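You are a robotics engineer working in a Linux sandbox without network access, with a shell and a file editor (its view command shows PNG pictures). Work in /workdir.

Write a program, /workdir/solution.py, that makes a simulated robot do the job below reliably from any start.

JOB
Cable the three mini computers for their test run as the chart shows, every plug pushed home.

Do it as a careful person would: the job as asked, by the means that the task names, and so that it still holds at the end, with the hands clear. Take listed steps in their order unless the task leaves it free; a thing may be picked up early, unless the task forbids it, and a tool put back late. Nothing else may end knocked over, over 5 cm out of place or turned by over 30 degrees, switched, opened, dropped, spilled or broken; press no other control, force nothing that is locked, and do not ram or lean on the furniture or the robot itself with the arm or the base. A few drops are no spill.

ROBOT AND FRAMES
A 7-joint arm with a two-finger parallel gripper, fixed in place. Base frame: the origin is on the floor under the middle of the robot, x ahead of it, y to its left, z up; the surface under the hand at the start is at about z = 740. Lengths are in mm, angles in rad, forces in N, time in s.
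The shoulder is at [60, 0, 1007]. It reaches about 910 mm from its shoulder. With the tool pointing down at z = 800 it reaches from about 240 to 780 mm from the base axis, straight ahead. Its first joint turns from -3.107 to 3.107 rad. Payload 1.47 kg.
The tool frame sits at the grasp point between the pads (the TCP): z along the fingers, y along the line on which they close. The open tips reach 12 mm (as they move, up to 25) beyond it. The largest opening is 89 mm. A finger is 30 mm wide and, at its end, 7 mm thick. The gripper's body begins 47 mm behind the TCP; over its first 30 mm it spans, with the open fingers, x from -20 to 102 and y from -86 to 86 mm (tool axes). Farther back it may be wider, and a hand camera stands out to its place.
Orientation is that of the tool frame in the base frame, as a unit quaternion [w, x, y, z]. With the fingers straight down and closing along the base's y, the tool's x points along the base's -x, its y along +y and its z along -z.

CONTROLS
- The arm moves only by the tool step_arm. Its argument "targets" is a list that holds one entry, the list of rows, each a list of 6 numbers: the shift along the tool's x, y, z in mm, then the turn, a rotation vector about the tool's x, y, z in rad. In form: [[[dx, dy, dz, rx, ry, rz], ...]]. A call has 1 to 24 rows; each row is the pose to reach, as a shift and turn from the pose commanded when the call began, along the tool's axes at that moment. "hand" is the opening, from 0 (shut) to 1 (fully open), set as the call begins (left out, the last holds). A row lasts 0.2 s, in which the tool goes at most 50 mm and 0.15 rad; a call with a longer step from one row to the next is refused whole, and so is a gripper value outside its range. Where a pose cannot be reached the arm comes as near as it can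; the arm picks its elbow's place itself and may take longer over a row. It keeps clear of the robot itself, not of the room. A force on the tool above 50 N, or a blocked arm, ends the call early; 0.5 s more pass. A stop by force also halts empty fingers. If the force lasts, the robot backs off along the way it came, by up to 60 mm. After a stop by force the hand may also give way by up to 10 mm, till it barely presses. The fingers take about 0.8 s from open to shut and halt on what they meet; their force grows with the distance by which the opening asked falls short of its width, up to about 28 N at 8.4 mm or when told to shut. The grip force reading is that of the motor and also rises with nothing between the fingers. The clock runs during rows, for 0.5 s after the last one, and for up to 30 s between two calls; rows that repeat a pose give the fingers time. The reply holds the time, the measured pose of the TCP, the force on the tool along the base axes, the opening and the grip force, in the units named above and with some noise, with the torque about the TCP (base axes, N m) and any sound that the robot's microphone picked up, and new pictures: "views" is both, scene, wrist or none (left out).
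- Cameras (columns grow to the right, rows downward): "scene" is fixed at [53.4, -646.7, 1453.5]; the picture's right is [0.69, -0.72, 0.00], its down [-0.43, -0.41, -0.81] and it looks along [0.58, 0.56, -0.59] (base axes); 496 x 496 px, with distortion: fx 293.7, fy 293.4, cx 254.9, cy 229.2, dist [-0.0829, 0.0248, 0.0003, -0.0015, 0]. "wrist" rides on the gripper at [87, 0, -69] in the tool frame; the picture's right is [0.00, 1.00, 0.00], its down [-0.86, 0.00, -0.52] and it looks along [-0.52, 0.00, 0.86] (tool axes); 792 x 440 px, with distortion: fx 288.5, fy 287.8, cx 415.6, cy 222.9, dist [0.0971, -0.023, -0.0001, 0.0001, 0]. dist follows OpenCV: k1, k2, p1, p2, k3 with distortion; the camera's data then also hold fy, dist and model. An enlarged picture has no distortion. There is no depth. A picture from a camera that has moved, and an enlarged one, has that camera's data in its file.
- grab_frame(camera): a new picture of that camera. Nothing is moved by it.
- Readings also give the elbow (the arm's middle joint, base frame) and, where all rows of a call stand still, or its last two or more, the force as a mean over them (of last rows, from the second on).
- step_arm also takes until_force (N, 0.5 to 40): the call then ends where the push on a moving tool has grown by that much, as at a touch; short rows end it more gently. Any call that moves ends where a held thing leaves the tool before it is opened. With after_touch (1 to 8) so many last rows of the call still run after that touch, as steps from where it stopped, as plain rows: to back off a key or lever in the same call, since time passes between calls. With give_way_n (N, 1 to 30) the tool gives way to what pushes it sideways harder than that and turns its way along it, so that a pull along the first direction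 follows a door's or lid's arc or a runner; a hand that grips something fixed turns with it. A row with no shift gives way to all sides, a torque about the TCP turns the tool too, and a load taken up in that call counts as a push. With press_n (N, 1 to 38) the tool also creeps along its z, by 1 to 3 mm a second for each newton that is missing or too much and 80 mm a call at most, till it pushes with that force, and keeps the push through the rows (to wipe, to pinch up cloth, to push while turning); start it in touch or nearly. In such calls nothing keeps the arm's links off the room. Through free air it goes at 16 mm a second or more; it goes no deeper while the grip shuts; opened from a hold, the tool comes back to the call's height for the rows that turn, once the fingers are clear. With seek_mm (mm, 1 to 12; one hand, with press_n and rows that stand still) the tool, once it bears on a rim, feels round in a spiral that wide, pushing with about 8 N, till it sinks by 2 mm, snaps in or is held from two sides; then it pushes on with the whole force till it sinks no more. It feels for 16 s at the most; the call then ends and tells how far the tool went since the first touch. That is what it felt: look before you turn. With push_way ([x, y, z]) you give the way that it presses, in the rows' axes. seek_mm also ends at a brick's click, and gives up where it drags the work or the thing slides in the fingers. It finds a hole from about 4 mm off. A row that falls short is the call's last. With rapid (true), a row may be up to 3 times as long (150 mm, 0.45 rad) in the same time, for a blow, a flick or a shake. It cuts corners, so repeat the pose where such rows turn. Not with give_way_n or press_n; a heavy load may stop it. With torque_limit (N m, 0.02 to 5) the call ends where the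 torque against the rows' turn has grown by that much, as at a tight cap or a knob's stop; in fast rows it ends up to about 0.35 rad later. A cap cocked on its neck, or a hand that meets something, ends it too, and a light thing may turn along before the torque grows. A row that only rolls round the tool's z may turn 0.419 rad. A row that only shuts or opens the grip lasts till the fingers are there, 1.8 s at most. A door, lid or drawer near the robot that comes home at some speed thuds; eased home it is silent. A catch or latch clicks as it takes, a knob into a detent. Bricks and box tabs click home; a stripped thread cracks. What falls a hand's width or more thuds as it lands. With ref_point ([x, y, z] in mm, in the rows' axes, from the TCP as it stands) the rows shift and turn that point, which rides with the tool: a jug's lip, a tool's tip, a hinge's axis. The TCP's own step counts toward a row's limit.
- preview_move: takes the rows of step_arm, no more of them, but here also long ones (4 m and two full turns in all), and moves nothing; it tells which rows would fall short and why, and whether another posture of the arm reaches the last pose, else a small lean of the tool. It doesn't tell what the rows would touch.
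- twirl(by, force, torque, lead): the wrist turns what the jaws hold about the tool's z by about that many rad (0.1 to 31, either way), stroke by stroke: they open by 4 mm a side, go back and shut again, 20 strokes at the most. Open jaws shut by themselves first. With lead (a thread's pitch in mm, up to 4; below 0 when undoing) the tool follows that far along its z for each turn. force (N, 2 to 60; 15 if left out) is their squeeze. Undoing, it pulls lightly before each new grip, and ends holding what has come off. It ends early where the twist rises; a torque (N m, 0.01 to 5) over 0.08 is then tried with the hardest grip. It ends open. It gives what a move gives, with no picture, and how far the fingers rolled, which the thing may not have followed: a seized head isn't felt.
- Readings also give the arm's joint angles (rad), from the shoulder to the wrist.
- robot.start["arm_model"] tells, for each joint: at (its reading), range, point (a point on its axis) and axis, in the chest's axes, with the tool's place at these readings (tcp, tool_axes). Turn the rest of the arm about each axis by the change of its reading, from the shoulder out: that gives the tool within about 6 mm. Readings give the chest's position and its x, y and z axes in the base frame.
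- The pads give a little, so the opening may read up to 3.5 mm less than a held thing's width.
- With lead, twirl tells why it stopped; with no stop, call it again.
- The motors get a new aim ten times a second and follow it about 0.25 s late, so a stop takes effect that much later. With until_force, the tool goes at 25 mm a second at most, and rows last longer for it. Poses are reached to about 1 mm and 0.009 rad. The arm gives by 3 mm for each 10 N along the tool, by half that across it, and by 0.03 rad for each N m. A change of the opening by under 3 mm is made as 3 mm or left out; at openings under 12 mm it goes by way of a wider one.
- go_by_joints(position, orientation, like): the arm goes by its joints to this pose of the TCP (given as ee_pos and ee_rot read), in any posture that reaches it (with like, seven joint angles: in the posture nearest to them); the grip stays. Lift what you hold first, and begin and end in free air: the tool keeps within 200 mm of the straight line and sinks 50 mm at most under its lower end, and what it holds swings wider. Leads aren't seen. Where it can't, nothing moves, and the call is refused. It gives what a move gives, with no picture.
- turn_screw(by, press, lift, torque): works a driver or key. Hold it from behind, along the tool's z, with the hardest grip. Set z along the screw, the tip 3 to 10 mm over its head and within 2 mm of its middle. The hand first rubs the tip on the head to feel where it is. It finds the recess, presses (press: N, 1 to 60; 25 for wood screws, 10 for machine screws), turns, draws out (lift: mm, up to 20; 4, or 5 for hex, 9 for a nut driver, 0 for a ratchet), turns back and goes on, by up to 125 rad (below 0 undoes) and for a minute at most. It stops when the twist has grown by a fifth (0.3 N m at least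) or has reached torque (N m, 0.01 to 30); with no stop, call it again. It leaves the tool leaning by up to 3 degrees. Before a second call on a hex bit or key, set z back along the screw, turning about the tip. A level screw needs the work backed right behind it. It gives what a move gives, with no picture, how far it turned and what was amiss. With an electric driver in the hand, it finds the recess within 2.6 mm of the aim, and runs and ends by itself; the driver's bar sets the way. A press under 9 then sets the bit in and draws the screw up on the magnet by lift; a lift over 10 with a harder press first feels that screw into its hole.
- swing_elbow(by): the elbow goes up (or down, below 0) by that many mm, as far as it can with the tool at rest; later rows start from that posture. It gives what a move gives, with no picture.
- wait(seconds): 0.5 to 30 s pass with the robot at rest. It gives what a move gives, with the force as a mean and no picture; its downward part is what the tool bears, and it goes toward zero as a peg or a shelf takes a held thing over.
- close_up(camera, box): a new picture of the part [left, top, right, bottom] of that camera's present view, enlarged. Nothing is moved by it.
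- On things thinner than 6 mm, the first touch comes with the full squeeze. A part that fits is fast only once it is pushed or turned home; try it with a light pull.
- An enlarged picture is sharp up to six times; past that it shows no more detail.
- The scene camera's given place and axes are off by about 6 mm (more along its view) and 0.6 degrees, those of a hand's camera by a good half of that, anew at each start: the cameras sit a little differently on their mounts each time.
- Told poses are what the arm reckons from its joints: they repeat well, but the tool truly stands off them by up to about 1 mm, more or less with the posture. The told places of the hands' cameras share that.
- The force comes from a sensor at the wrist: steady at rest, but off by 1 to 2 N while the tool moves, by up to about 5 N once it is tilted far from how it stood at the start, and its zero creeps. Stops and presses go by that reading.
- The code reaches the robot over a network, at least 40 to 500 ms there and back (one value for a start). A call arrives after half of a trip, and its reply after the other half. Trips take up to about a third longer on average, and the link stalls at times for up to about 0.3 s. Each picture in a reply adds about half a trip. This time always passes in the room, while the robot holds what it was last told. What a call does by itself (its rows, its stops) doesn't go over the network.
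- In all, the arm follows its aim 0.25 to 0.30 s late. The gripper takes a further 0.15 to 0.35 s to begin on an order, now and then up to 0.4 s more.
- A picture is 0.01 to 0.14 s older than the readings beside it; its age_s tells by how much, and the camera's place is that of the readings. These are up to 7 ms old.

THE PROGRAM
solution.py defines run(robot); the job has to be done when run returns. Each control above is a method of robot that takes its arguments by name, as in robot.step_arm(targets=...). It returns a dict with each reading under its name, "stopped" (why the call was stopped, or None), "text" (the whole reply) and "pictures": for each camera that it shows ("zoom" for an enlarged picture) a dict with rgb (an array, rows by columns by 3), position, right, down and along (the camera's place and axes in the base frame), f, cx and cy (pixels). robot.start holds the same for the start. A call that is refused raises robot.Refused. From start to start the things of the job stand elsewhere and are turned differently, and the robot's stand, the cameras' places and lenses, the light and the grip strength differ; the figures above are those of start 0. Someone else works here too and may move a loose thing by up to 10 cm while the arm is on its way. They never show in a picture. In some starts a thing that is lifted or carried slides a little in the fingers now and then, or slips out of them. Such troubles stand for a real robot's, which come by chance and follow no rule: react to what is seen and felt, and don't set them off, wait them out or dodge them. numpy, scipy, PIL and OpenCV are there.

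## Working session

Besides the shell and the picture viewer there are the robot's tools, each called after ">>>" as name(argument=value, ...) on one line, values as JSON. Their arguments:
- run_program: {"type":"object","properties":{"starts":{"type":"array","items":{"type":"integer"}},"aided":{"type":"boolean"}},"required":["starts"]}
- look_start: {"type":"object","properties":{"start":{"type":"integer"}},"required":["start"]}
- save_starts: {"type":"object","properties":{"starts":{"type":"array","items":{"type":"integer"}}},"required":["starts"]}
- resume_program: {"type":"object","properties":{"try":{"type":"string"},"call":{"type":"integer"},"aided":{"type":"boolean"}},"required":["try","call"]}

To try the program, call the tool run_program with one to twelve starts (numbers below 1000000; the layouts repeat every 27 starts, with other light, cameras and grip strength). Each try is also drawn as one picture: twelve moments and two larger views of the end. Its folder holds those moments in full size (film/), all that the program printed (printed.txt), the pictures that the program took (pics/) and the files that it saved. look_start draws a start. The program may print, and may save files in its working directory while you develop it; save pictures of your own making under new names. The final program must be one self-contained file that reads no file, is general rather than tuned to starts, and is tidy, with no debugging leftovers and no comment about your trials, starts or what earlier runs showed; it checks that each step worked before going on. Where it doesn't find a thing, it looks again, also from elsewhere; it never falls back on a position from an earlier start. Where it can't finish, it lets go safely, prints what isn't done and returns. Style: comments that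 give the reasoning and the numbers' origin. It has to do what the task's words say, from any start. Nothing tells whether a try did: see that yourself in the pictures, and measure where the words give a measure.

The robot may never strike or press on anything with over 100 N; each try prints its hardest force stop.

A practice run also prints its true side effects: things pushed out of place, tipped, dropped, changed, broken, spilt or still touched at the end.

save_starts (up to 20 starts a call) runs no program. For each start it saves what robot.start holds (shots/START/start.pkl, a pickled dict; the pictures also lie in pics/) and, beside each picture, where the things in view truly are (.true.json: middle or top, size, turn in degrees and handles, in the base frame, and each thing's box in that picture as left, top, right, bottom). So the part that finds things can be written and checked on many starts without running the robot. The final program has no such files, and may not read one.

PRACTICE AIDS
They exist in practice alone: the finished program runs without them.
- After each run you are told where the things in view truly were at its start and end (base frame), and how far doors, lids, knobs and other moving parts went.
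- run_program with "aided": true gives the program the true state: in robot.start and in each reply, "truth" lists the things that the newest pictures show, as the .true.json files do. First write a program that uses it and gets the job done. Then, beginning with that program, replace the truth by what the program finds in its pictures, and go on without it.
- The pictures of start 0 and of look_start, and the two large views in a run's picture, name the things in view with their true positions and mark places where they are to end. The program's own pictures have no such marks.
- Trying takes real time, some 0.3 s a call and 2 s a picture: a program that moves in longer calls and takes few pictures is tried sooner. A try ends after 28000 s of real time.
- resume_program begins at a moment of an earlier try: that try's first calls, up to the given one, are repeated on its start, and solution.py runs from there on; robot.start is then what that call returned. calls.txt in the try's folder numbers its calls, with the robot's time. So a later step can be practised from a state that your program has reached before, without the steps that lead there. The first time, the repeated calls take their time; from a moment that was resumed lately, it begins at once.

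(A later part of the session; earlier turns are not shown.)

```bash
cd /workdir/my; cat src/g_job.py
```

```text
# ---------------------------------------------------------------- the job

CARRY = 85.0         # height of a carried plug above the bench: over the boxes and the arched cords
EYE = 228.0          # height of the camera for a survey: the open fingers pass 50 mm over the boxes
COLUMNS = np.array([360, 215, 70])      # of a survey of the whole bench, to each side of the green computer
TUG = 11.0           # N; twice what it takes to slide a cord through a tangle
STEPS = 70           # fourteen plugs, and four more tries for each
EASY = 4.0           # a grasp that costs more has something under a finger
LOST = 25.0          # a trace that costs more has left its cord: that is 125 mm over bare bench
TILTS = (0.08, 0.16, 0.24, 0.32, 0.4)    # forward: that adds reach, and keeps the hand off the boxes
AXIS = np.array([0, 0, 1.2])     # a socket's axis, from the middle of its mouth as the camera sees it

Lead = namedtuple("Lead", "colour ends path")    # the left end first; the path runs from it
Held = namedtuple("Held", "plug centre tilt flipped")    # its centre in the tool's axes; the tool's tilt against it
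Option = namedtuple("Option", "cost plug socket side grasp")


def distance(a, b):
    return np.linalg.norm(a.centre - b.centre)


def pose_for(held, centre, yaw, roll=0.0):
    """The tool's pose that holds the plug level at centre."""
    tool = frame(yaw, 0, roll) @ tool_frame(0, held.tilt, flipped=held.flipped)
    return centre - tool @ held.centre, tool


class Job:
    def __init__(self, robot):
        self.arm = Arm(robot)
        self.rail = None
        self.plugged = {}         # socket's name: the plug in it
        self.leads = []           # the leads that still have a loose end, as last seen
        self.tried = defaultdict(list)    # for each link, its fruitless steps since the last success
        self.used = []            # where the fingers have taken hold or missed since the last success
        self.doubtful = set()     # sockets whose plugs may not be home
        self.sure = set()         # and those whose plugs have been heard or felt to be home
        self.stirred = False      # a tangled lead has been moved, and its neighbours with it
        self.surveys = 0

    # ------------------------------------------------------------ looking

    def look_from(self, x, y, height=EYE, tilts=(-0.25, -0.1, 0.05, 0.2, 0.35), retreat=230):
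        """A picture from above this spot.  Out of reach, the hand tilts forward and retreats to keep it in view."""
        arm, green = self.arm, self.rail.state[1]
        for tilt in tilts:
            eye = np.array([max(x - retreat * (tilt - tilts[0]), self.rail.face(y) - 350),
                            np.clip(y, green - 420, green + 420), self.rail.bench + height])
            yaw = arm.side * max(arm.side * np.arctan2(eye[1], eye[0] + 70) + 0.2, 0)    # off the wrist's stop
            tool = tool_frame(yaw, tilt)
            tcp = eye - tool @ CAMERA_SEAT
            if arm.posture(tcp, tool, arm.side) is not None:
                break
        return arm.look(tcp, tool)

    def turn_to(self, y):
        """Ready the wrist for looking at the bench around y."""
        self.arm.take_side(self.arm.side if y * self.arm.side < 80 else -self.arm.side)

    def look_along(self, offsets):
        """Two staggered rows of pictures, at these distances from the green computer."""
        face, green = self.rail.state[:2]
        jitter = 25 * (self.surveys % 3 - 1)
        spots = [((face - 130, green + y + 30 + jitter), (face - 335, green + y - 30 + jitter)) for y in offsets]
        return [self.look_from(*spot) for k, pair in enumerate(spots) for spot in pair[::(-1) ** k]]

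    def look_at_sockets(self):
        """The boxes from five sides and 230 mm off, for the calibration."""
        side = self.arm.side
        target = self.rail.state[:3] + (0, 200 if side < 0 else -130, 0)
        views = []
        for yaw, tilt, roll in ((0, 0.5, 0), (0.7 * side, 0.3, 0), (0, 0, 0), (0, 0.3, 0.4), (0, 0.3, -0.4)):
            tool = tool_frame(yaw, tilt, roll)
            views.append(self.arm.look(target - tool @ (CAMERA_SEAT + 230 * np.array([-0.45, 0, 0.89])), tool))
        return views

    def prepare(self):
        """Find the rail, calibrate arm and camera on its sockets, and find the leads."""
        arm = self.arm
        for x, y in ((380, 0), (340, -60), (420, 60), (400, -130)):
            arm.model.errors[:] = 0
            arm.take_side(arm.side, anew=True)
            self.rail = Rail.find(arm.look(np.array([x, y, 1000.0]), tool_frame(0, 0.6)), 740.0)
            if self.rail is None:
                continue
            sockets, bench = [], []
            for first in (True, False):
                if not first:
                    arm.take_side(-arm.side)
                sockets += self.look_at_sockets()
                bench += self.look_along(-arm.side * COLUMNS)
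            if self.rail.calibrate(sockets + bench, arm.model):
                arm.note(arm.reply)
                self.take_stock(bench, COLOURS)
                return True
        return False

    def take_stock(self, views, colours, middle=None):
        """Carve the scene, all of it or the part around middle, and bring the leads up to date."""
        face, green = self.rail.state[:2]
        right, left = (green - 520, green + 540) if middle is None else (middle - 280, middle + 280)
        views = [view if view.labels is not None else view.label(self.rail) for view in views]
        scene = Scene(views, self.rail, (face - Rail.DEPTH, right), (face + 40, left))
        found = []
        for colour in colours:
            leads = self.pair_up(scene, colour)
            earlier = [lead for lead in self.leads if lead.colour == colour]
            for lead in leads[:len(earlier)]:
                earlier.remove(min(earlier, key=lambda old: self.change(old, lead.ends)))
            earlier = earlier[:len(self.open_links(colour)) - len(leads)]
            self.leads = [lead for lead in self.leads if lead.colour != colour] + leads + earlier
            found += leads
        return scene, found

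    @staticmethod
    def change(lead, ends):
        """How unlike the lead's last places these two plugs lie: from 0 to about 10."""
        return min(sum(min(distance(a, b) / 12, 4.5) + distance(a, b) / 300 for a, b in zip(lead.ends, order))
                   for order in (ends, ends[::-1]))

    def loose_plugs(self, scene, colour):
        """At the bench's edge the floor can pass for a poor likeness of a black plug."""
        return [plug for plug in scene.find_plugs(colour) if (plug.score > 0.45 or self.depth(plug.centre) < 360)
                and all(distance(plug, seated) > 16 for seated in self.plugged.values())]

    def pair_up(self, scene, colour):
        """Which plugs belong to one lead: by its cord, and by where its ends lay before."""
        links = self.open_links(colour)
        if not links:
            return []
        plugs = [self.plugged[name] for link in links for name in link[1:] if name in self.plugged]
        plugs += self.loose_plugs(scene, colour)[:2 * len(links) + 2]
        # With all of them in sight they must pair up; otherwise a pair has to prove itself.
        worth = 100 if len(plugs) >= 2 * len(links) else LOST + 4
        pairs = []
        for i, a in enumerate(plugs[:-1]):
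            for b, (cost, path) in zip(plugs[i + 1:], scene.trace(a, plugs[i + 1:])):
                folded = 2 + min(abs(distance(a, b) - 42) / 8 + abs(wrap(a.yaw - b.yaw)) / 0.25, 8)
                prior = min([folded] + [self.change(lead, (a, b)) for lead in self.leads if lead.colour == colour])
                if bool(a.socket) != bool(b.socket):
                    # A plug that still lies where another lead ended belongs to that lead.
                    prior += 12 * any(distance(b, end) < 8 for lead in self.leads if a not in lead.ends
                                      and lead.colour == colour for end in lead.ends)
                if cost > LOST:
                    cost, path = LOST, np.array([a.tail, b.tail])
                # Left is as the plugs point while the lead is folded, and along the rail once it is spread.
                ends, across = (a, b), np.cross((0, 0, 1), a.axes[:, 0] + b.axes[:, 0]) + (0, distance(a, b) / 100, 0)
                if (a.centre - b.centre) @ across < 0:
                    ends, path = (b, a), path[::-1]
                if not (a.socket and b.socket):
                    pairs.append((cost + prior - 8 * (a.score + b.score - 1.7) - worth, Lead(colour, ends, path)))
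        choices = (choice for count in range(len(links) + 1) for choice in itertools.combinations(pairs, count)
                   if len({plug for _, lead in choice for plug in lead.ends}) == 2 * count)
        return [lead for _, lead in min(choices, key=lambda choice: sum(cost for cost, _ in choice))]

    def survey(self, link, lead):
        """Look closely at where the lead was: (scene, the lead as it lies now or None)."""
        views, scene = [], None
        for attempt in range(3):
            x, y, _ = np.mean([plug.centre for plug in lead.ends if not plug.socket], 0)
            face = self.rail.face(y)
            x = min(x, face - 95)       # any nearer, the wrist would come close to the wall
            self.surveys += 1
            self.turn_to(y)
            # No two views share a row or a column, or parallel cords would leave ghosts between them.
            spread = (-1) ** self.surveys * (1 + 0.25 * attempt)
            spots = [(x - 15, -55, EYE), (x - 150, -125, 250), (face - 310, -50, 270),
                     (face - 335, 110, 270), (x - 130, 15, EYE), (x - 60, 95, EYE)]
            # The lead may have been moved meanwhile, so old pictures are a last resort.
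            views = views * (attempt == 2) + [self.look_from(at, y + spread * dy, height) for at, dy, height in spots]
            scene, found = self.take_stock(views, [link.colour], y)
            found = [new for new in found if self.serves(new, link)]
            if found:
                new = min(found, key=lambda new: self.change(lead, new.ends))
                loose = [plug for plug in new.ends if not plug.socket]
                clear = all(plug.score > 0.55 and abs(plug.centre[1] - y) < 130 for plug in loose)
                # Among like leads a begun one must be traced, and another should be the one that was meant.
                alone, begun = len(self.open_links(link.colour)) == 1, len(loose) == 1
                meant = alone or begun or attempt > 0 or self.change(lead, new.ends) < 4
                if attempt == 2 or (clear and meant and (alone or not begun or len(new.path) > 2)):
                    return scene, new
                lead = new if meant else lead
        return scene, None

    def survey_all(self):
        self.surveys += 1
        self.stirred = False
        views = []
        for side in (self.arm.side, -self.arm.side):
            self.arm.take_side(side)
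            views += self.look_along(-side * COLUMNS)
        return self.take_stock(views, COLOURS)

    def inspect(self):
        """Look down on the seated plugs, and doubt those whose rear ends are not where they belong."""
        views = []
        for side in (self.arm.side, -self.arm.side):
            self.arm.take_side(side)
            for y in self.rail.state[1] + 45 - side * np.array([305, 220, 130, 45]):
                views.append(self.look_from(self.rail.face(y) - 80, y, EYE, (0.05, 0.2, 0.35), 0).label(self.rail))
        out = np.array([0, 1, 2.5, 4, 6, 8, 10])
        for name, link in LINK_OF.items():
            plug = self.home(name, link.colour)
            near = sorted(views, key=lambda view: abs(view.position[1] - plug.centre[1]))[:2]
            likeness = np.array([Plug(plug.colour, plug.centre + AXIS / 2 - d * plug.axes[:, 0], plug.axes).likeness(near)
                                 for d in out])
            if name not in self.plugged and likeness.max() > 0.6:      # a plug has stuck there unnoticed
                ends = [end for lead in self.leads if self.serves(lead, link) for end in lead.ends if not end.socket]
                self.seat(plug, min(ends, key=lambda end: distance(end, plug), default=None))
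                self.doubtful.add(name)
            elif name in self.plugged:
                # Cords may hide a plug, so one that was sure has to look like an empty socket, which scores -1.3.
                if likeness[out < 2].max() < (-0.9 if name in self.sure else max(likeness[out > 2].max(), 0.35)):
                    self.doubtful.add(name)

    def seat(self, plug, loose):
        """Note that the loose end of a lead is now this plug in its socket."""
        self.plugged[plug.socket] = plug
        leads = [lead._replace(ends=tuple(plug if end is loose else end for end in lead.ends)) for lead in self.leads]
        self.leads = [lead for lead in leads if not all(end.socket for end in lead.ends)]

    # ------------------------------------------------------------ planning

    def depth(self, points):
        """How far in front of the rail."""
        return self.rail.face(points[..., 1]) - points[..., 0]

    def finished_links(self):
        return [link for link in CHART if link.left in self.plugged and link.right in self.plugged]

    def open_links(self, colour=None):
        return [link for link in CHART if colour in (None, link.colour) and link not in self.finished_links()]

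    def begun_links(self):
        return [link for link in CHART if (link.left in self.plugged) != (link.right in self.plugged)]

    def serves(self, lead, link):
        return lead.colour == link.colour and (
            {plug.socket for plug in lead.ends if plug.socket} == {name for name in link[1:] if name in self.plugged})

    def home(self, name, colour):
        """The plug as it sits when it is home: its body flush with the box."""
        axes = frame(-self.rail.state[3])
        plug = Plug(colour, self.rail.socket(name) - axes[:, 0] * BODY / 2, axes)
        plug.socket, plug.score = name, 0.9
        return plug

    def covering(self, link, lead):
        """How much of the lead would lie under the link's cord, which arches out like half an ellipse."""
        left, right = self.rail.socket(link.left), self.rail.socket(link.right)
        span = left[1] - right[1]
        axes = BODY + BOOT + 0.45 * np.sqrt(CORD_LENGTH[link.colour] ** 2 - span ** 2) + 25, span / 2 + 30
        points = np.r_[[plug.centre for plug in lead.ends], lead.path]
        radius = np.linalg.norm((points - (left + right) / 2)[:, :2] / axes, axis=1)
        under = np.clip((1.15 - radius) / 0.3, 0, 1)
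        return under[:2].sum() + 0.5 * under[2:].mean()

    def choose(self):
        """The next link and its lead: one that is begun, else the first in the order that buries least."""
        begun = self.begun_links()
        waiting = [(link, lead) for link in sorted(begun, key=lambda link: len(self.tried[link]))
< truncated lines 262-459 >
...half[1] + 10)

    def feed(self, way, rest, limit):
        """Push on, each time 9 N harder than the plug resists, up to the limit.  True once it has snapped home."""
        arm = self.arm
        for _ in range(14):
            force = (rest - arm.force) @ way
            if "snap" in arm.heard or force > limit or arm.opening < 3:
                break
            if not arm.push(way * min(force + 9, limit + 4), rest):
                break
        return "snap" in arm.heard

    def push_home(self, way, rest):
        """The snap comes a millimetre before the plug is flush, so one more push follows it."""
        arm = self.arm
        if self.feed(way, rest, 36.5):       # plugs take up to about 35 N
            arm.push(way * np.clip((rest - arm.force) @ way + 8, 20, 36), rest)
        return "snap" in arm.heard

    def is_caught(self, rest):
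        """Is the nose in a socket?  Then the hand cannot step aside."""
        arm = self.arm
        aside = arm.tool[:, 1] * 7
        arm.push(aside, rest)
        caught = (rest - arm.force) @ unit(aside) > 3.5
        arm.ease(rest)
        return caught

    def enter(self, mouth, tool, way, rest):
        """Bring the nose into the socket; mouth is the TCP's place when it meets the face."""
        arm = self.arm
        arm.move(mouth + way * 8, tool, stride=1.5, guard=3.5)
        touch = (arm.tcp - mouth) @ way
        # A nose that has found its socket slides on under a light push; on the rim it stands.
        if self.feed(way, rest, 13) or (arm.tcp - mouth) @ way > max(touch, 0) + 3 or self.is_caught(rest):
            return True
        arm.move(mouth + way * (touch - 1.5), tool, stride=2)
        arm.stay(9, press_n=12, push_way=(way @ arm.tool).tolist(), seek_mm=7)
        return "snap" in arm.heard or self.is_caught(rest)

    def carry(self, tcp, tool):
        """Take a held plug there, at this height.  Its cord may have to slide through a tangle."""
        arm = self.arm
        rest, beyond = arm.force, tcp + (0, np.copysign(25, tcp[1] - arm.tcp[1]), 0)     # to win some slack
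        if arm.move(tcp, tool, guard=TOUCH):
            return True
        arm.move(beyond, tool, guard=max(TUG - np.linalg.norm(arm.force - rest), 1))
        return (arm.tcp - tcp) @ (beyond - tcp) > 0 and arm.move(tcp, tool, guard=TOUCH)

    def insert(self, held, name):
        """Carry the plug to the socket and push it in.  False: it is still in the hand, or lost."""
        arm, home = self.arm, self.home(name, held.plug.colour)
        tcp, tool = pose_for(held, home.centre + AXIS, home.yaw)
        way = home.axes[:, 0]
        mouth = tcp - way * home.kind.nose
        front = mouth - way * 10      # room for a plug that has slid forward in the fingers
        above = front + (0, 0, CARRY - SOCKET_HEIGHT)
        if not (self.holds_squarely(home) and self.carry(above, tool) and self.holds_squarely(home)):
            return False
        if arm.move(front, tool, guard=TOUCH) and arm.settle(front, tool, TOUCH, 0.7) and self.holds_squarely(home):
            rest = arm.force
            arm.heard.discard("snap")
            inside = self.enter(mouth, tool, way, rest)
            snapped = inside and self.push_home(way, rest)
            arm.ease(rest)
            # A plug that has slid out of the fingers with its nose in the socket is most likely still there.
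            if (snapped or (inside and (arm.opening < 3 or self.is_caught(rest)))
                    or not arm.move(arm.tcp - way * ((arm.tcp - front) @ way), stride=2, guard=6)):
                self.seat(home, held.plug)
                (self.sure if snapped else self.doubtful).add(name)
                return True
        arm.move(above, guard=TOUCH)
        return False

    def press_again(self, name):
        """Push a seated plug from behind, with the fingers astride its boot.  How far they get tells if it is home."""
        arm, plug = self.arm, self.plugged[name]
        side = max((arm.side, -arm.side), key=lambda side: len(self.tilts([plug], side)))
        tilt = min(self.tilts([plug], side), default=TILTS[-1])
        way, tool = plug.axes[:, 0], tool_frame(plug.yaw, tilt)
        # The fingertips' front corners meet the body's rear face a little under its axis.
        flush = plug.centre + AXIS - (0, 0, 3) - way * BODY / 2 - tool @ (-FINGER, 0, TIP)
        behind = flush - way * (plug.kind.nose + 3)
        arm.take_side(side, anew=True)
        arm.travel(behind + (0, 0, 50), tool, opening=28)
        if arm.move(behind, tool, stride=10, guard=TOUCH) and arm.settle(behind, tool, TOUCH, 0.7):
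            arm.grip(9)       # the boot is 8.5 mm thick, the narrowest body 12
            rest = arm.force
            arm.heard.discard("snap")
            met = not arm.move(flush + way * 5, tool, stride=1.5, guard=3.5)
            snapped = met and self.push_home(way, rest)
            arm.ease(rest)
            # The pads let the fingers get 1 to 3 mm past the rear face of a plug that is home; or they slip off it.
            past, *aside = (arm.tcp - flush) @ plug.axes
            if not snapped and not (met and past > -1 and np.hypot(*aside) < 6):
                self.unplug(plug, tilt)
                return
            self.sure.add(name)
        self.withdraw(20)

    def unplug(self, plug, tilt):
        """A plug that won't go home is drawn out and laid down, to start afresh."""
        arm, link, way = self.arm, LINK_OF[plug.socket], plug.axes[:, 0]
        if link in self.finished_links():
            ends = self.plugged[link.left], self.plugged[link.right]
            self.leads.append(Lead(link.colour, ends, np.array([end.tail for end in ends])))
        del self.plugged[plug.socket]
        self.sure.discard(plug.socket)
        plug.socket = None
        self.tried[link].append("press")
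        tcp, tool = Grasp(6.5, (4, 4), tilt).pose(plug, self.rail.bench)
        arm.grip(plug.kind.width + 8)
        arm.move(tcp, tool, stride=3, guard=TOUCH)
        arm.grip(0)
        held = Held(plug, (plug.centre - arm.tcp) @ arm.tool, tilt, False)
        if arm.move(arm.tcp - way * 30, stride=3, guard=35):
            self.put_down(held, plug.centre - way * 70)
        else:
            self.withdraw(plug.kind.width + 8)

    def handles(self, path, plug, scene, whole):
        """Where the fingers could take hold of a lead, in any posture: (cost, thing, grasp, side, mm from the plug)."""
        things = [(plug, 0, BACKS, GAPS, 0)] if plug.score > 0 and not whole else []      # no score: only a guess
        for k in range(3, len(path) - 3, 3):
            x, y, _ = path[k - 3] - path[k + 3]
            # A cord has no front.  It may lie lower than it seems, and the pads are long enough to reach below it.
            centre = np.r_[path[k, :2], max(path[k, 2] - 15, self.rail.bench + CORD_RADIUS)]
            cord = Plug(plug.colour, centre, frame(np.arctan(y / (x or 1e-9))))
            cord.half = np.array([FINGER, CORD_RADIUS, CORD_RADIUS])
            # One end follows the hand best from near by, and both from the middle.
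            cost = 2 + 0.1 * abs(k - whole * len(path) / 2) + (centre[2] - self.rail.bench) / 15
            things.append((cord, cost, (0,), CORD_GAPS, 5 * k))
        for thing, cost, backs, gaps, length in things:
            cost += EASY * sum(np.linalg.norm((thing.centre - place)[:2]) < 20 for place in self.used)
            for side in (self.arm.side, -self.arm.side):
                tilts = self.tilts([thing], side)
                if tilts:
                    grasp = plan_grasp(thing, scene, self.fixed(), backs, gaps, tilts[::3], False)
                    if grasp.cost < (EASY if thing is plug else 2 * EASY):
                        yield cost + grasp.cost + 5 * grasp.shallow, thing, grasp, side, length
                    break

    def pull_out(self, lead, plug, scene):
        """Draw a plug that can't be taken to its socket from where it lies into the open, if need be by its cord."""
        arm, whole = self.arm, self.is_buried(lead, scene) and len(lead.path) > 2
        plugs = lead.ends if whole else [plug]
        order = 1 if plug is lead.ends[0] else -1
        path = lead.path[::order] if len(lead.path) > 2 else scene.trace(plug, [None])[0][1]
        path = ndimage.uniform_filter1d(path, 3, axis=0, mode="nearest")
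        lead = lead._replace(path=path[::order])
        away = np.pi + np.clip(plug.yaw, -1.2, 1.2) + np.linspace(-1.2, 1.2, 9)
        steps = np.concatenate([r * heading(away) for r in range(40, 141, 20)])
        crowding, pulls = self.crowding(lead, plugs, scene, steps), []
        for cost, thing, grasp, side, length in self.handles(path, plug, scene, whole):
            spots = thing.centre + steps
            # The hand has to get there: past the arches, over the bench, in reach, and within the cord's length.
            outmost = path[self.depth(path).argmax()] + steps if whole else spots
            excess = [self.depth(outmost) - Rail.DEPTH + 30, 260 - np.linalg.norm(spots[:, :2], axis=1)]
            excess += [np.linalg.norm(spots - end.tail, axis=1) + length + 15 - CORD_LENGTH[end.colour]
                       for end in lead.ends if end.socket]
            costs = cost + crowding + 12 * self.barred(lead, scene, thing.centre, steps)
            costs += np.maximum(excess, 0).sum(0) / 8
            pulls.append((costs.min(), thing, grasp, side, steps[costs.argmin()]))
        if not pulls:
            return False
        _, thing, grasp, side, step = min(pulls, key=lambda pull: pull[0])
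        self.used.append(thing.centre)
        arm.take_side(side)
        self.hover(thing, grasp)
        held = self.take(thing, grasp)
        if held and thing is plug:
            self.put_down(held, plug.centre + step)
        elif held:
            start = arm.tcp
            arm.move(start + (0, 0, 8), guard=TOUCH)
            if not arm.move(arm.tcp + step, guard=TOUCH):
                arm.move(arm.tcp - 12 * unit(step), guard=2 * TOUCH)
            for end in plugs:
                end.centre = end.centre + (arm.tcp - start) * (1, 1, 0)
            self.withdraw(16)
        return True

    def recover(self, link, scene):
        """A plug that can't be made out is still on its cord: follow that from the other end, and pull."""
        known = [self.plugged[name] for name in link[1:] if name in self.plugged]
        for done in self.finished_links():
            if done.colour == link.colour:
                cost, path = scene.trace(self.plugged[done.left], [self.plugged[done.right]])[0]
                if cost < LOST:
                    scene.forget(path)
        for start in (known or self.loose_plugs(scene, link.colour))[:1]:
            path = scene.trace(start, [None])[0][1]
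            along = path[-1] - path[max(len(path) - 4, 0)]
            lost = Plug(link.colour, path[-1] + unit(along) * (BODY / 2 + BOOT), frame(np.arctan2(along[1], along[0])))
            self.pull_out(Lead(link.colour, (start, lost), path), lost, scene)

    def advance(self, link, lead):
        """One step toward this link: plug an end in, or make that possible.  Returns what it did."""
        tried, last = self.tried[link], lead
        scene, lead = self.survey(link, last)
        hidden = lead is None
        if hidden:
            # If it still shows at its place from afar, it lies half hidden there.
            scene, found = self.survey_all()
            lead = next((new for new in found if self.serves(new, link) and self.change(last, new.ends) < 4), None)
        if lead is None:
            if tried.count("search") % 3 == 1:
                self.inspect()
            elif tried.count("search") % 3 == 2:
                self.recover(link, scene)
            return "search"
        others = [other.path for other in self.leads if other is not lead]
        self.stirred |= len(lead.path) < 3 or any(cKDTree(path).query(lead.path)[0].min() < 10 for path in others)
        option = self.best_option(link, lead, scene)
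        hard = hidden or option is None or option.grasp.cost > EASY or self.is_buried(lead, scene)
        # A plug that is hard to get at is pulled into the open; but what has not helped twice gives way to the other.
        if tried[-2:] == ["pick"] * 2 or (hard and tried[-2:] != ["pull"] * 2):
            plug = option.plug if option else next(plug for plug in lead.ends if not plug.socket)
            if self.pull_out(lead, plug, scene):
                return "pull"
        if option is None or option.grasp.cost > 5 * EASY:
            return "wait"
        plug = option.plug
        held = self.pick(option, scene, wary="pick" not in tried)
        if held and self.insert(held, option.socket):
            self.withdraw(plug.kind.width + 8)
            return "plug"
        if held:
            # The cord has come along, so the plug stays about as far along the rail as it has got.
            spots = lattice(self.rail.face(0) - np.arange(80, 281, 20), self.arm.tcp[1] + np.arange(-120, 121, 20),
                            plug.centre[2:]).reshape(-1, 3)
            spot = spots[self.crowding(lead, [plug], scene, spots - plug.centre).argmin()]
            self.put_down(held, spot, (-1) ** tried.count("pick"))
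        return "pick"

    def work(self, steps):
        """Go on till all plugs are in and have been seen or felt to be home."""
        inspected = False
        for _ in range(steps):
            if self.doubtful:
                self.press_again(self.doubtful.pop())
            elif "pop" in self.arm.heard:
                self.arm.heard.discard("pop")
                self.sure.clear()
                self.inspect()
            elif not self.open_links():
                if inspected:
                    return
                self.inspect()
                inspected = True
            elif self.stirred and not self.begun_links():
                self.survey_all()
            else:
                inspected = False
                link, lead = self.choose()
                if link is None:
                    self.survey_all()
                    continue
                self.tried[link].append(self.advance(link, lead))
                if self.tried[link][-1] == "plug":
                    self.tried[link].clear()
                    self.used.clear()
                elif len(self.tried[link]) % 4 == 0:     # it may be after the wrong thing
                    self.survey_all()


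def run(robot):
    job = Job(robot)
    try:
        if job.prepare():
            job.work(STEPS)
    except robot.Refused as refusal:
        print(f"Stopped, because a move was refused: {refusal}")
        job.arm.grip(min(job.arm.opening + 10, FULLY_OPEN))
    job.arm.travel(np.array([380.0, job.arm.tcp[1] / 2, 1000.0]))
    for link in job.open_links():
        print(f"Not done: {link.left} to {link.right}")
    for name in job.doubtful:
        print(f"Not sure to be home: the plug in {name}")
```

```bash
cd /workdir/my; sed -n 255,465p src/g_job.py
```

```text
        under = np.clip((1.15 - radius) / 0.3, 0, 1)
        return under[:2].sum() + 0.5 * under[2:].mean()

    def choose(self):
        """The next link and its lead: one that is begun, else the first in the order that buries least."""
        begun = self.begun_links()
        waiting = [(link, lead) for link in sorted(begun, key=lambda link: len(self.tried[link]))
                   for lead in self.leads if self.serves(lead, link)]
        if waiting and len(self.tried[waiting[0][0]]) < 6:
            return waiting[0]
        links = [link for link in self.open_links() if link not in begun]
        fitting = [[k for k, lead in enumerate(self.leads) if self.serves(lead, link)] for link in links]
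        fitting = [ks + [None] * (len(ks) < len(self.open_links(link.colour))) * 1 for ks, link in zip(fitting, links)]
        best = np.inf, waiting[0] if waiting else (None, None)
        for picks in itertools.product(*fitting):
            jobs = [(link, self.leads[k]) for link, k in zip(links, picks) if k is not None]
            if not jobs or len(set(picks) - {None}) < len(jobs):
                continue
            cover = np.array([[self.covering(link, lead) for _, lead in jobs] for link, _ in jobs])
            orders = np.array(list(itertools.permutations(range(len(jobs)))))
            # A lead that has been worked on keeps its turn, but gives it up from the third fruitless step on.
            tries = np.array([len(self.tried[link]) for link, _ in jobs])
            costs = ((tries - 2.5) / 2 * (tries > 0))[orders[:, 0]]
            for i, j in itertools.combinations(range(len(jobs)), 2):
                costs += cover[orders[:, i], orders[:, j]]
            # Like leads go to the nearest links.
            travel = sum(abs(plug.centre[1] - self.rail.socket(name)[1]) ** 2 / 200 ** 2
                         for link, lead in jobs for plug, name in zip(lead.ends, link[1:]))
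            cost = costs.min() + travel + 100 * (len(links) - len(jobs))
            if cost < best[0]:
                best = cost, jobs[orders[costs.argmin(), 0]]
        return best[1]

    def fixed(self):
        """Points on what the hand must not touch: the rail and the seated plugs."""
        box = lattice(np.linspace(-1.8, 1, 8), (-1, 0, 1), (-1, 1)).reshape(-1, 3)
        return np.concatenate([self.rail.shell()] + [plug.centre + box * plug.half for plug in self.plugged.values()])

    def tilts(self, things, side):
        """The tilts at which the arm reaches all of these things, and can push on those in sockets."""
        def reaches(thing, tilt):
            tcp, tool = Grasp(6.5, (5, 5), tilt, flipped=not side).pose(thing, self.rail.bench)
            aim = tcp + thing.axes[:, 0] * 16 * bool(thing.socket)      # 40 N take an aim that much deeper
            return self.arm.posture(aim, tool, side) is not None

        # Flipped, it takes 0.3 rad to keep the camera 25 mm clear of the monitor's screen.
        return [tilt for tilt in TILTS[0 if side else 3:] if all(reaches(thing, tilt) for thing in things)]

    def best_option(self, link, lead, scene):
        """Which end to take, with the wrist at which side, and how."""
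        todo = [name for name in link[1:] if name not in self.plugged]
        options = []
        for plug, name in zip([plug for plug in lead.ends if not plug.socket], todo):
            home = self.home(name, link.colour)
            cost = distance(plug, home) / 200 + 3 * plug.on_side
            if len(todo) == 2:
                # Once this end is in, the cord's spring turns the other outward, which fixes the wrist's side.
                other, side = (link.right, -1) if name == link.left else (link.left, 1)
                cost += 2 * (not self.tilts([self.home(other, link.colour)], side))
            for side in (self.arm.side, -self.arm.side, 0):
                tilts = self.tilts([plug, home], side)
                if tilts:
                    grasp = plan_grasp(plug, scene, self.fixed(), BACKS, GAPS, tilts[::2], not side)
                    # From 30 degrees of roll on, the fingers would turn a video plug on its side.
                    grasp.cost += EASY * (plug.kind is VIDEO and abs(plug.roll) > 0.4)
                    grasp.cost += EASY * any(np.linalg.norm(plug.centre - place) < 5 for place in self.used)
                    options.append(Option(cost + grasp.cost + 1.5 * (not side), plug, name, side, grasp))
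                    break
        return min(options, key=lambda option: option.cost + 10 * (option.grasp.cost > EASY), default=None)

    def crowding(self, lead, plugs, scene, steps):
        """What it costs to shift these ends of a lead by each of the steps: they belong on open bench."""
        points = scene.obstacles[0]
        # An end's own half of the cord goes with it; crossing the other half would twist the lead.
        own = [lead.path[::1 if plug is lead.ends[0] else -1][:len(lead.path) // 2 + 1] for plug in plugs]
        own += [plug.centre + np.outer(np.arange(-24, 15, 4), plug.axes[:, 0]) for plug in plugs]
        points = points[cKDTree(np.concatenate(own)).query(points)[0] > plugs[0].half[1] + 4][::3]
        spots = np.array([plug.centre + steps for plug in plugs])
        room, depth = np.linalg.norm(points[:, :2] - spots[..., None, :2], axis=-1), self.depth(spots)
        costs = np.clip((48 - room) / 20, 0, 1).sum(-1) / 15 + np.linalg.norm(steps, axis=1) / 100
        costs += np.maximum(75 - depth, 0) + np.maximum(depth - 260, 0) / 5
        costs += np.maximum(np.linalg.norm(spots[..., :2], axis=-1) - 720, 0) + 50 * (scene.at(spots) == UNKNOWN)
        for end in lead.ends:
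            if end.socket:      # the cord has to reach, and its spring takes the plug some 50 mm back to the rail
                costs += np.maximum(np.linalg.norm(spots - end.tail, axis=-1) - CORD_LENGTH[end.colour] + 40, 0)
                costs += np.maximum(75 + 50 - depth, 0) / 10
                # Laid on the side away from its socket, the plug would curl the cord, which then twists it over.
                goal, = (self.rail.socket(name) for name in LINK_OF[end.socket][1:] if name != end.socket)
                costs += np.maximum(100 - (spots - end.tail)[..., 1] * np.sign(goal - end.tail)[1], 0) / 20
        return np.mean(costs + [4 * self.fenced(lead, scene, places) for places in spots], 0)

    def barred(self, lead, scene, starts, steps):
        """For each of these steps from its start: is the arch of a finished link in the way?"""
        points, colours = (part[::3] for part in scene.obstacles)
        done = [link.colour for link in self.finished_links()]
        points = points[np.isin(colours, done) & (points[:, 2] > self.rail.bench + 18)
                        & (cKDTree(lead.path).query(points)[0] > 10)
                        & (cKDTree([end.centre for end in lead.ends]).query(points)[0] > 25)]
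        points, steps = (points[:, None] - starts)[..., :2], np.array(steps)[..., :2]
        along = np.clip(np.sum(points * steps, -1) / np.sum(steps ** 2, -1), 0, 1)
        near = np.linalg.norm(points - along[..., None] * steps, axis=-1) < FINGER
        return np.sum(near & (along > 0), 0) > 13      # some 10 mm of cord

    def fenced(self, lead, scene, places):
        """Would a plug at these places lie under an arch, or between it and the rail?"""
        return self.barred(lead, scene, places + (15, 0, 0), (-150, 0, 0)) & (self.depth(places) < 220)

    def is_buried(self, lead, scene):
        """Does it lie under arches, with no end plugged in?  Lifted from there it would wind round them."""
        loose = np.array([end.centre for end in lead.ends if not end.socket])
        return len(loose) == 2 and self.fenced(lead, scene, loose).any()

    # ------------------------------------------------------------ handling

    def holds(self, thing):
        """Is it between the fingers in any way: on its side, by its boot or across its corners?"""
        return 0.55 < self.arm.opening / (2 * thing.half[1]) < 1.35

    def holds_squarely(self, plug):
        # The round nose of a power plug does not mind how it is rolled.
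        return -1.6 < self.arm.opening - plug.kind.width < (4.2 if plug.kind is POWER else 1.6)

    def withdraw(self, opening):
        """Let go and rise clear."""
        arm = self.arm
        arm.grip(max(opening, arm.opening + 5))
        arm.rise(self.rail.bench + TIP + HOVER + 15, self.rail.face(arm.tcp[1]) - 60)

    def hover(self, thing, grasp):
        tcp, tool = grasp.pose(thing, self.rail.bench)
        return self.arm.look(tcp + grasp.entry - HOVER * tool[:, 2] / -tool[2, 2], tool).label(self.rail)

    def close_on(self, thing, grasp):
        """From hovering over it, go down and shut the fingers.  False if something was in the way."""
        arm = self.arm
        tcp, tool = grasp.pose(thing, self.rail.bench)
        over = tcp - tool[:, 2] * (15 if grasp.entry.any() else 16)     # the tips just above a plug
        arm.grip(grasp.opening(thing))
        if not arm.move(over + grasp.entry, tool, guard=TOUCH):
            return False
        if not arm.settle(over, tool, TOUCH, min(0.6 * min(grasp.gaps), 1.3)):
            return False
        arm.move(tcp, tool, stride=2, guard=4)      # the bench is hard: only 10 mm a second meet it gently
        # Resting on a cord the tips still have the upper half of a plug between them.
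        if not arm.is_at(tcp, tool, 2.5 if grasp.shallow else 5.5):
            return False
        arm.grip(0)
        return True

    def take(self, thing, grasp):
        """Grasp it and bring it back under where the fingers came down."""
        arm = self.arm
        if self.close_on(thing, grasp) and self.holds(thing):
            centre = (thing.centre - arm.tcp) @ arm.tool * (1, 0, 1)
            held = Held(thing, centre, np.arcsin(arm.tool[:, 2] @ heading(thing.yaw)) - thing.pitch, grasp.flipped)
            # Low, it passes under arched cords; if a finger meets a lying one, higher.
            exit_at = (arm.tcp + grasp.entry)[:2]
            for rise in (6, 11) if grasp.entry.any() else ():
                arm.move(arm.tcp + (0, 0, rise), guard=TOUCH)
                if arm.move(np.r_[exit_at, arm.tcp[2]], guard=TOUCH):
                    break
            return held
        self.used.append(thing.centre)
        self.withdraw(grasp.opening(thing))
        return None

    def pick(self, option, scene, wary):
        """Lift the plug, if a last look shows it still there."""
        arm, plug = self.arm, option.plug
        arm.take_side(option.side)
        view = self.hover(plug, option.grasp)
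        if plug.likeness([view]) < (0.5 * plug.score - 0.1 if wary else -0.3):
            return None
        held = self.take(plug.fit(scene.views + [view], self.rail.bench), option.grasp)
        if held:
            arm.move(arm.tcp + (0, 0, self.rail.bench + CARRY - plug.centre[2]), guard=TOUCH)
        return held

    def tipping_pose(self, held, centre, sense):
        """Where to let go so that a plug on its side falls flat, or None."""
        # Rolled by 49 degrees it is past its balance.  23 mm up, hand and forearm still clear the bench.
        for roll, yaw in itertools.product((0.85 * sense, -0.85 * sense), (held.plug.yaw, 0.0)):
            tcp, tool = pose_for(held, np.r_[centre[:2], self.rail.bench + 23], yaw, roll)
            clear = tool[0, 2] > -0.15 and (depth_in_hand((self.fixed() - tcp) @ tool, 25) < -8).all()
            if clear and self.arm.posture(tcp, tool, 0 if held.flipped else self.arm.side) is not None:
                return tcp, tool
        return None

    def put_down(self, held, centre, sense=1):
        """Lay the plug flat on the bench there, or where the cord lets it go."""
        arm, plug = self.arm, held.plug
        plug.axes = arm.tool @ tool_frame(0, held.tilt, flipped=held.flipped).T      # as it points now
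        on_side = plug.kind is not POWER and abs(arm.opening - plug.kind.height) < 1.2
        tipping = on_side and self.tipping_pose(held, centre, sense)
        tcp, tool = tipping or pose_for(held, np.r_[centre[:2], self.rail.bench + plug.half[2] + 2], plug.yaw)
        if arm.opening > CORD_RADIUS:
            arm.move(np.r_[tcp[:2], max(arm.tcp[2], tcp[2] + 60)], tool, guard=TOUCH)
            arm.move(np.r_[arm.tcp[:2], tcp[2] + 14], guard=4)
            arm.move(np.r_[arm.tcp[:2], tcp[2]], stride=1.5, guard=4)
        plug.centre = np.r_[(arm.tcp + arm.tool @ held.centre)[:2], self.rail.bench + plug.half[2]]
        if tipping:
            arm.grip(plug.kind.height + 9)
            arm.move(arm.tcp - arm.tool[:, 2] * 35, stride=5, guard=TOUCH)
            arm.move(arm.tcp + (0, 0, 70), tool_frame(plug.yaw, held.tilt, flipped=held.flipped), guard=TOUCH)
        self.withdraw(2 * plug.half[1] + 10)

    def feed(self, way, rest, limit):
        """Push on, each time 9 N harder than the plug resists, up to the limit.  True once it has snapped home."""
        arm = self.arm
        for _ in range(14):
            force = (rest - arm.force) @ way
```

```bash
cd /workdir/my; cat src/e_arm.py src/f_grasp.py; cat src/a_head.py | sed -n 1,80p
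```

```text
# ---------------------------------------------------------------- the arm

FULLY_OPEN = 89.0
CAMERA_SEAT = np.array([87.0, 0.0, -69.0])
TOUCH = 5.0              # N; well above the sensor's noise, and about the least that pulls a plug out
LOOPS = 945.0            # the TCP's height at which the fingers pass over a twisted cord that stands on end
JOINT_GIVE = 1.13e-6     # rad per N mm by which each joint yields to a load
WRIST_GIVE = np.array([0.18, 0.18, 0.36])    # and the mm per N that come on top, in the tool's axes


class Arm:
    """Moves in true coordinates: the told pose, corrected by the arm's model."""

    def __init__(self, robot):
        self.robot, self.model = robot, ArmModel(robot.start)
        self.flipped = False
        self.heard = set()      # a plug snaps as it goes home, and pops as it comes out
        self.wary = False       # a cord has caught a finger
        self.note(robot.start)
        self.free = self.force  # what the sensor last read in free air

    def note(self, reply):
        self.reply, self.joints = reply, np.array(reply["joint angles"])
        self.tcp, self.tool = self.model.true_pose(told_pose(reply), self.model.forward(self.joints)[2])
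        self.opening, self.force = reply["opening"], np.array(reply["force"], float)
        self.miss = np.zeros(6)
        for line in reply.get("text", "").splitlines():
            if line.startswith("heard"):
                self.heard.update(re.findall("snap|pop", line))
        self.side = 1 if self.joints[6] > 0 else -1

    def posture(self, tcp, tool, side):
        """Joint angles for the pose, or None if it is not in easy reach.

        With the camera toward the robot the last joint is near one of its two ends: side 1 or -1.
        Side 0 is the middle of its range, where the hand is flipped.
        """
        bearing, yaw = np.arctan2(tcp[1], tcp[0]), np.arctan2(-tool[0, 1], tool[1, 1])
        # The hand turns from straight ahead by half a turn at most, the shorter way.
        last = bearing - yaw + side * np.pi if side else bearing - wrap(yaw + np.pi)
        # Swinging the elbow out takes the wrist about 0.3 rad past its end, less with the arm stretched.
        if abs(last) > (np.pi + np.interp(np.hypot(*tcp[:2]), (600, 740), (0.35, 0.12)) if side else 2.8):
            return None
        seed = bearing + 0.6 * side, 0.6, -0.7 * side, 1.9, 0.5 * side, 0.9, np.clip(last, -2.6, 2.6)
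        joints = self.model.inverse(tcp, tool, seed)
        return joints if joints is not None and joints[3] > 0.8 else None

    def take_side(self, side, anew=False):
        """Have the wrist at this side and the shoulder unwound; turn high over the bench, far from the monitor."""
        wound = abs(wrap(self.joints[0] - np.arctan2(self.tcp[1], self.tcp[0]))) > 1.3
        if side == self.side and not (wound or anew or self.flipped):
            return
        tool = tool_frame(flipped=not side)
        x, y, z, w = Rotation.from_matrix(tool).as_quat()
        for reach, height, width in ((380, 1000, 150), (430, 1060, 0)):
            tcp = np.array([reach, -80.0 * side, height])
            self.travel(np.r_[reach, self.tcp[1].clip(-width, width), height])
            with contextlib.suppress(self.robot.Refused):
                self.note(self.robot.go_by_joints(position=tcp.tolist(), orientation=[w, x, y, z],
                                                  like=self.posture(tcp, tool, side).tolist()))
                self.flipped = not side
                return

    def way_to(self, tcp, tool):
        """The shift and turn to that pose, in the tool's axes."""
        return np.r_[(tcp - self.tcp) @ self.tool, Rotation.from_matrix(self.tool.T @ tool).as_rotvec()]

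    def is_at(self, tcp, tool, tolerance):
        """Within tolerance mm, a turn counted at the end of a 60 mm lever."""
        way = self.way_to(tcp, tool)
        return max(np.linalg.norm(way[:3]), 60 * np.linalg.norm(way[3:])) < tolerance

    def move(self, tcp, tool=None, stride=45.0, guard=None, opening=None, look=False, over=0):
        """Go to the pose, straight or by way of the height over, stride mm a row, stopping at guard N.

        True if it got there.
        """
        tool = self.tool if tool is None else tool
        options = {} if guard is None else {"until_force": guard}
        if opening is not None:
            options["hand"] = opening / FULLY_OPEN
        while True:
            # Rows count from the commanded pose, which is not told.  Of the last move's miss
            # about half is chance, and by that much the commanded pose differs from the read one.
            way, up = self.way_to(tcp, tool) - self.miss / 2, np.r_[self.tool[2], 0, 0, 0]
            corners = 0 * way, up * max(over - self.tcp[2], 0), way + up * max(over - tcp[2], 0), way
            rows = []
            for a, b in zip(corners, corners[1:]):
                count = np.linalg.norm((b - a).reshape(2, 3), axis=1) / (stride, 0.13)
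                rows += np.linspace(a, b, int(np.ceil(count.max())) + 1)[1:].tolist()
            # A picture is older than the readings, so it waits three rows for the arm to be still.
            rows += [way.tolist()] * (3 if look else int(not rows))
            last = len(rows) <= 24
            views = {"views": "wrist"} if look and last else {}
            before = self.tcp, self.tool
            self.note(self.robot.step_arm(targets=[rows[:24]], **options, **views))
            if self.reply["stopped"]:
                return False
            if self.is_at(tcp, tool, 5) and last:
                self.miss = self.way_to(tcp, tool)
                return True
            if last or self.is_at(*before, 4):
                return False

    def rise(self, height, front=np.inf):
        """Go up by feel, and no farther forward than front."""
        for _ in range(6):
            if self.tcp[2] > height - 1 or self.move(np.r_[self.tcp[0] - 6, self.tcp[1], height], guard=TOUCH):
                break
            # A taut cord clings to the pads, and drops once it is slack.  The guard counts that release, too.
            pull = self.force - self.free
            slack = self.tcp + 25 * unit(pull * (1, 1, 0))
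            slack[0] = min(slack[0], max(front, self.tcp[0]))
            self.move(slack, guard=TOUCH + np.linalg.norm(pull), opening=min(self.opening + 6, FULLY_OPEN))
        else:
            self.wary = True

    def travel(self, tcp, tool=None, opening=FULLY_OPEN, look=False):
        """Hop over the cords with an empty hand.  Once one has caught a finger all the same, feel the way."""
        clinging = np.linalg.norm(self.force - self.free) > 2.5     # the reading itself varies by 1 to 2 N
        self.move(tcp, tool, guard=8 if self.wary or clinging else None, opening=opening, look=look, over=LOOPS)
        if self.reply["stopped"]:
            self.wary = True
            self.rise(LOOPS)
        else:
            self.free = self.force

    def settle(self, tcp, tool, guard, tolerance):
        """A move ends up to a millimetre or two off; short ones take that out."""
        for _ in range(3):
            if self.is_at(tcp, tool, tolerance) or not self.move(tcp, tool, guard=guard):
                break
        return self.is_at(tcp, tool, 2.5)

    def stay(self, rows, **options):
        self.note(self.robot.step_arm(targets=[[[0.0] * 6] * rows], **options))

    def push(self, force, rest):
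        """Shift the aim so that the hand bears with this force on what holds it; rest is the reading without one.

        The arm is stiffest along the line from its shoulder.  Just aiming deeper would
        push up to 30 degrees askew, and jam a plug.
        """
        lever = self.model.forward(self.joints)[2][:3]
        give = JOINT_GIVE * lever @ lever.T + self.tool * WRIST_GIVE @ self.tool.T
        shift = give @ (force - rest + self.force) @ self.tool
        count = 1 + int(np.linalg.norm(shift) / 2.5)
        shares = np.minimum(np.arange(1, count + 2) / count, 1)
        self.note(self.robot.step_arm(targets=[np.outer(shares, np.r_[shift, 0, 0, 0]).tolist()]))
        return not self.reply["stopped"]

    def ease(self, rest):
        """Take the load off the hand."""
        for _ in range(3):
            if np.linalg.norm(self.force - rest) > 3:
                self.push(np.zeros(3), rest)

    def grip(self, opening):
        self.stay(1, hand=opening / FULLY_OPEN)

    def look(self, tcp, tool):
        """Go there with the fingers wide open, and take a picture."""
        self.travel(tcp, tool, look=True)
        if "wrist" not in self.reply["pictures"] or self.opening < FULLY_OPEN - 3:
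            self.stay(3, hand=1.0, views="wrist")
        return View(self.reply, self.model)
# ---------------------------------------------------------------- choosing a grasp

TIP = 24.8           # how far the nearly shut fingertips reach beyond the TCP
FINGER = 15.0        # half a finger's width
HOVER = 80.0         # the fingertips clear the boxes (74 high) and the arched cords (50) from here
# The hand by height above its tips: its reach forward, backward (the camera) and beyond a pad.
HAND = np.array([(0, 15, 15, 8), (12, 15, 15, 8), (16, 15, 15, 13), (38, 15, 15, 14), (47, 15, 15, 21),
                 (56, 17, 17, 34), (66, 18, 18, 42), (70, 20, 102, 48), (100, 38, 102, 54)], float).T
BACKS = (6.5, 10, 14, 18, 21)      # grasps from just behind a plug's middle to its rear end
GAPS = ((5, 5), (2, 6), (6, 2), (2.5, 2.5))
CORD_GAPS = ((10, 10), (10, 5), (5, 10)) + GAPS      # a cord may shift as the fingers come
ENTRIES = np.array([(0, 0, 0)] + [r * heading(a) for r in (12, 24, 36, 50) for a in np.arange(8) * np.pi / 4])


def depth_in_hand(points, opening):
    """How deep these points (tool axes) lie in the hand, with the space between its fingers."""
    height = TIP - points[..., 2]
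    front, back, side = (np.interp(height, HAND[0], row) for row in HAND[1:])
    depth = np.minimum(np.minimum(front + points[..., 0], back - points[..., 0]), opening / 2 + side - abs(points[..., 1]))
    return np.where(height > 0, depth, -np.inf)


class Grasp:
    """A way to take a plug, or a stretch of cord, from above, in terms of that thing's pose."""

    def __init__(self, back, gaps, tilt, shallow=False, flipped=False):
        self.back = back          # of the fingers' middle, behind the thing's
        self.gaps = gaps          # left and right of it before the fingers shut
        self.tilt, self.flipped = tilt, flipped
        self.shallow = shallow    # the fingertips stay above a cord that lies beside it
        self.entry = ENTRIES[0]   # where the fingers come down, to slide in from there
        self.cost = 0.12 * max(back - 6.5, 0) + 0.12 * (10 - sum(gaps)) + 0.05 * abs(gaps[0] - gaps[1])
        self.cost += 2 * tilt + shallow * (0.8 + 6 * tilt)

    def opening(self, thing):
        return 2 * thing.half[1] + sum(self.gaps)

    def pose(self, thing, bench):
        tool = tool_frame(thing.yaw, thing.pitch + self.tilt, flipped=self.flipped)
        point = thing.centre + frame(thing.yaw, thing.pitch) @ (-self.back, (self.gaps[0] - self.gaps[1]) / 2, 0)
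        corner = max(bench + 0.8, point[2] - (0.8 if self.shallow else 7.5))
        tips = corner + FINGER * abs(tool[2, 0])
        return point + tool[:, 2] * ((tips - point[2]) / tool[2, 2] - TIP), tool


def plan_grasp(thing, scene, fixed, backs, gaps, tilts, flipped):
    """The cheapest grasp.  A cord under a finger costs about 5; fixed points must be left alone."""
    points, colours = scene.obstacles
    near = np.linalg.norm(points[:, :2] - thing.centre[:2], axis=1) < 110
    points, colours = points[near], colours[near]
    fixed = fixed[np.linalg.norm(fixed[:, :2] - thing.centre[:2], axis=1) < 170]
    # The thing's own cells bulge by some 3 mm to its sides, and by up to 20 toward the cameras.
    x, y, z = ((points - thing.centre) @ frame(thing.yaw, thing.pitch)).T
    own = (abs(y) < thing.half[1] + 3.5) & (z < thing.half[2] + 20) & (x < thing.half[0] + 8) & (colours == thing.colour)
    points, arched = points[~own], z[~own] > thing.half[2] + 5
    low, high = points[~arched], points[arched][::2]
    low[:, 2] = np.maximum(low[:, 2] - 3.75, scene.rail.bench + 2 * CORD_RADIUS)   # cells stand too tall
    # On the way out the thing must not catch under a cord or a seated plug.
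    tip = thing.half[0] + thing.kind.nose
    x, y, z = np.moveaxis((np.r_[high, fixed] - thing.centre - ENTRIES[:, None]) @ frame(thing.yaw), -1, 0)
    snags = np.sum((x > -thing.half[0]) & (x < tip + 2) & (abs(y) < thing.half[1] + 2) & (z > 0), 1) / 10
    snags += np.where(ENTRIES.any(1), 0.6 + np.linalg.norm(ENTRIES, axis=1) / 40, 0)
    grasps = [Grasp(*choice, flipped) for choice in itertools.product(backs, gaps, tilts, (False, True))]
    for grasp in grasps:
        tcp, tool = grasp.pose(thing, scene.rail.bench)
        grasp.cost += np.clip(depth_in_hand((low - tcp) @ tool, grasp.opening(thing)) / 2 + 0.25, 0, 1).sum() / 12
        grasp.cost += 20 * (depth_in_hand((fixed - tcp) @ tool, grasp.opening(thing)) > -2.5).any()
    best = None
    for grasp in sorted(grasps, key=lambda g: g.cost):
        if best and grasp.cost >= best.cost:
            break
        tcp, tool = grasp.pose(thing, scene.rail.bench)
        starts, opening = tcp + ENTRIES[:, None], grasp.opening(thing)
        costs = snags + np.clip(depth_in_hand((high - starts) @ tool, opening) / 3 + 0.7, 0, 1).sum(1) / 10
        costs += 20 * (depth_in_hand((fixed - starts) @ tool, opening) > -2.5).any(1)
        grasp.entry, grasp.cost = ENTRIES[costs.argmin()], grasp.cost + costs.min()
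        best = min(best or grasp, grasp, key=lambda g: g.cost)
    return best
"""Cable three mini computers as their test chart shows.

All lengths are in mm and all places in the robot's base frame.  The sockets
face the robot along -x; "left" is +y.
"""
import contextlib
import itertools
import re
from collections import defaultdict, namedtuple

import cv2
import numpy as np
from scipy import ndimage
from scipy.optimize import least_squares
from scipy.spatial import cKDTree
from scipy.spatial.transform import Rotation

# ---------------------------------------------------------------- the equipment

# Catalogue sizes: body width and height, nose length, half size of the socket's mouth.
Kind = namedtuple("Kind", "width height nose mouth")
NET = Kind(15.0, 13.0, 12.0, (6.5, 4.6))
VIDEO = Kind(21.0, 12.0, 8.0, (7.7, 2.9))
POWER = Kind(12.0, 12.0, 8.0, (3.4, 3.4))
BODY = 28.0          # length of every plug's body
BOOT = 12.0          # the tapered sleeve behind the body
CORD_RADIUS = 2.25

# Pixel classes.  A lead is known by its colour.
UNKNOWN, BENCH, YELLOW, RED, GREEN, BLUE, BLACK = range(7)
COLOURS = (YELLOW, RED, GREEN, BLUE, BLACK)
KIND = {YELLOW: VIDEO, RED: NET, GREEN: NET, BLUE: NET, BLACK: POWER}
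CORD_LENGTH = {YELLOW: 430.0, RED: 390.0, GREEN: 390.0, BLUE: 390.0, BLACK: 390.0}   # boot to boot

# The boxes on the rail: their middles, measured along the rail from the green
# computer, and their sockets from left to right.
COMPUTER = (("NET", NET), ("VIDEO", VIDEO), ("12V", POWER))
BOXES = {
    "MONITOR": (367.3, (("VIDEO", VIDEO),)),
    "NETWORK": (254.3, (("1", NET), ("2", NET), ("3", NET))),
    "RED": (127.1, COMPUTER),
    "GREEN": (0.0, COMPUTER),
    "BLUE": (-127.1, COMPUTER),
    "HUB": (-258.1, (("A", POWER), ("B", POWER), ("C", POWER))),
}
PITCH = 36.0         # from socket to socket within a box
SOCKET_HEIGHT = 47.0  # above the bench
BOX_BOTTOM, BOX_TOP = -22.0, 27.0   # from the sockets' height

Socket = namedtuple("Socket", "box along kind")
SOCKETS = {f"{box} {label}": Socket(box, middle + PITCH * ((len(row) - 1) / 2 - i), kind)
           for box, (middle, row) in BOXES.items() for i, (label, kind) in enumerate(row)}

# The chart on the wall, each line with its left socket first.
Link = namedtuple("Link", "colour left right")
CHART = (
    Link(YELLOW, "MONITOR VIDEO", "GREEN VIDEO"),
    Link(RED, "NETWORK 1", "RED NET"),
    Link(GREEN, "NETWORK 2", "GREEN NET"),
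    Link(BLUE, "NETWORK 3", "BLUE NET"),
    Link(BLACK, "RED 12V", "HUB A"),
    Link(BLACK, "GREEN 12V", "HUB B"),
    Link(BLACK, "BLUE 12V", "HUB C"),
)
LINK_OF = {name: link for link in CHART for name in link[1:]}


# ---------------------------------------------------------------- geometry

def unit(v):
    return v / (np.linalg.norm(v, axis=-1, keepdims=True) + 1e-12)


def wrap(angle):
    return (angle + np.pi) % (2 * np.pi) - np.pi


def heading(yaw):
    return np.stack([np.cos(yaw), np.sin(yaw), np.zeros_like(yaw)], -1)
```

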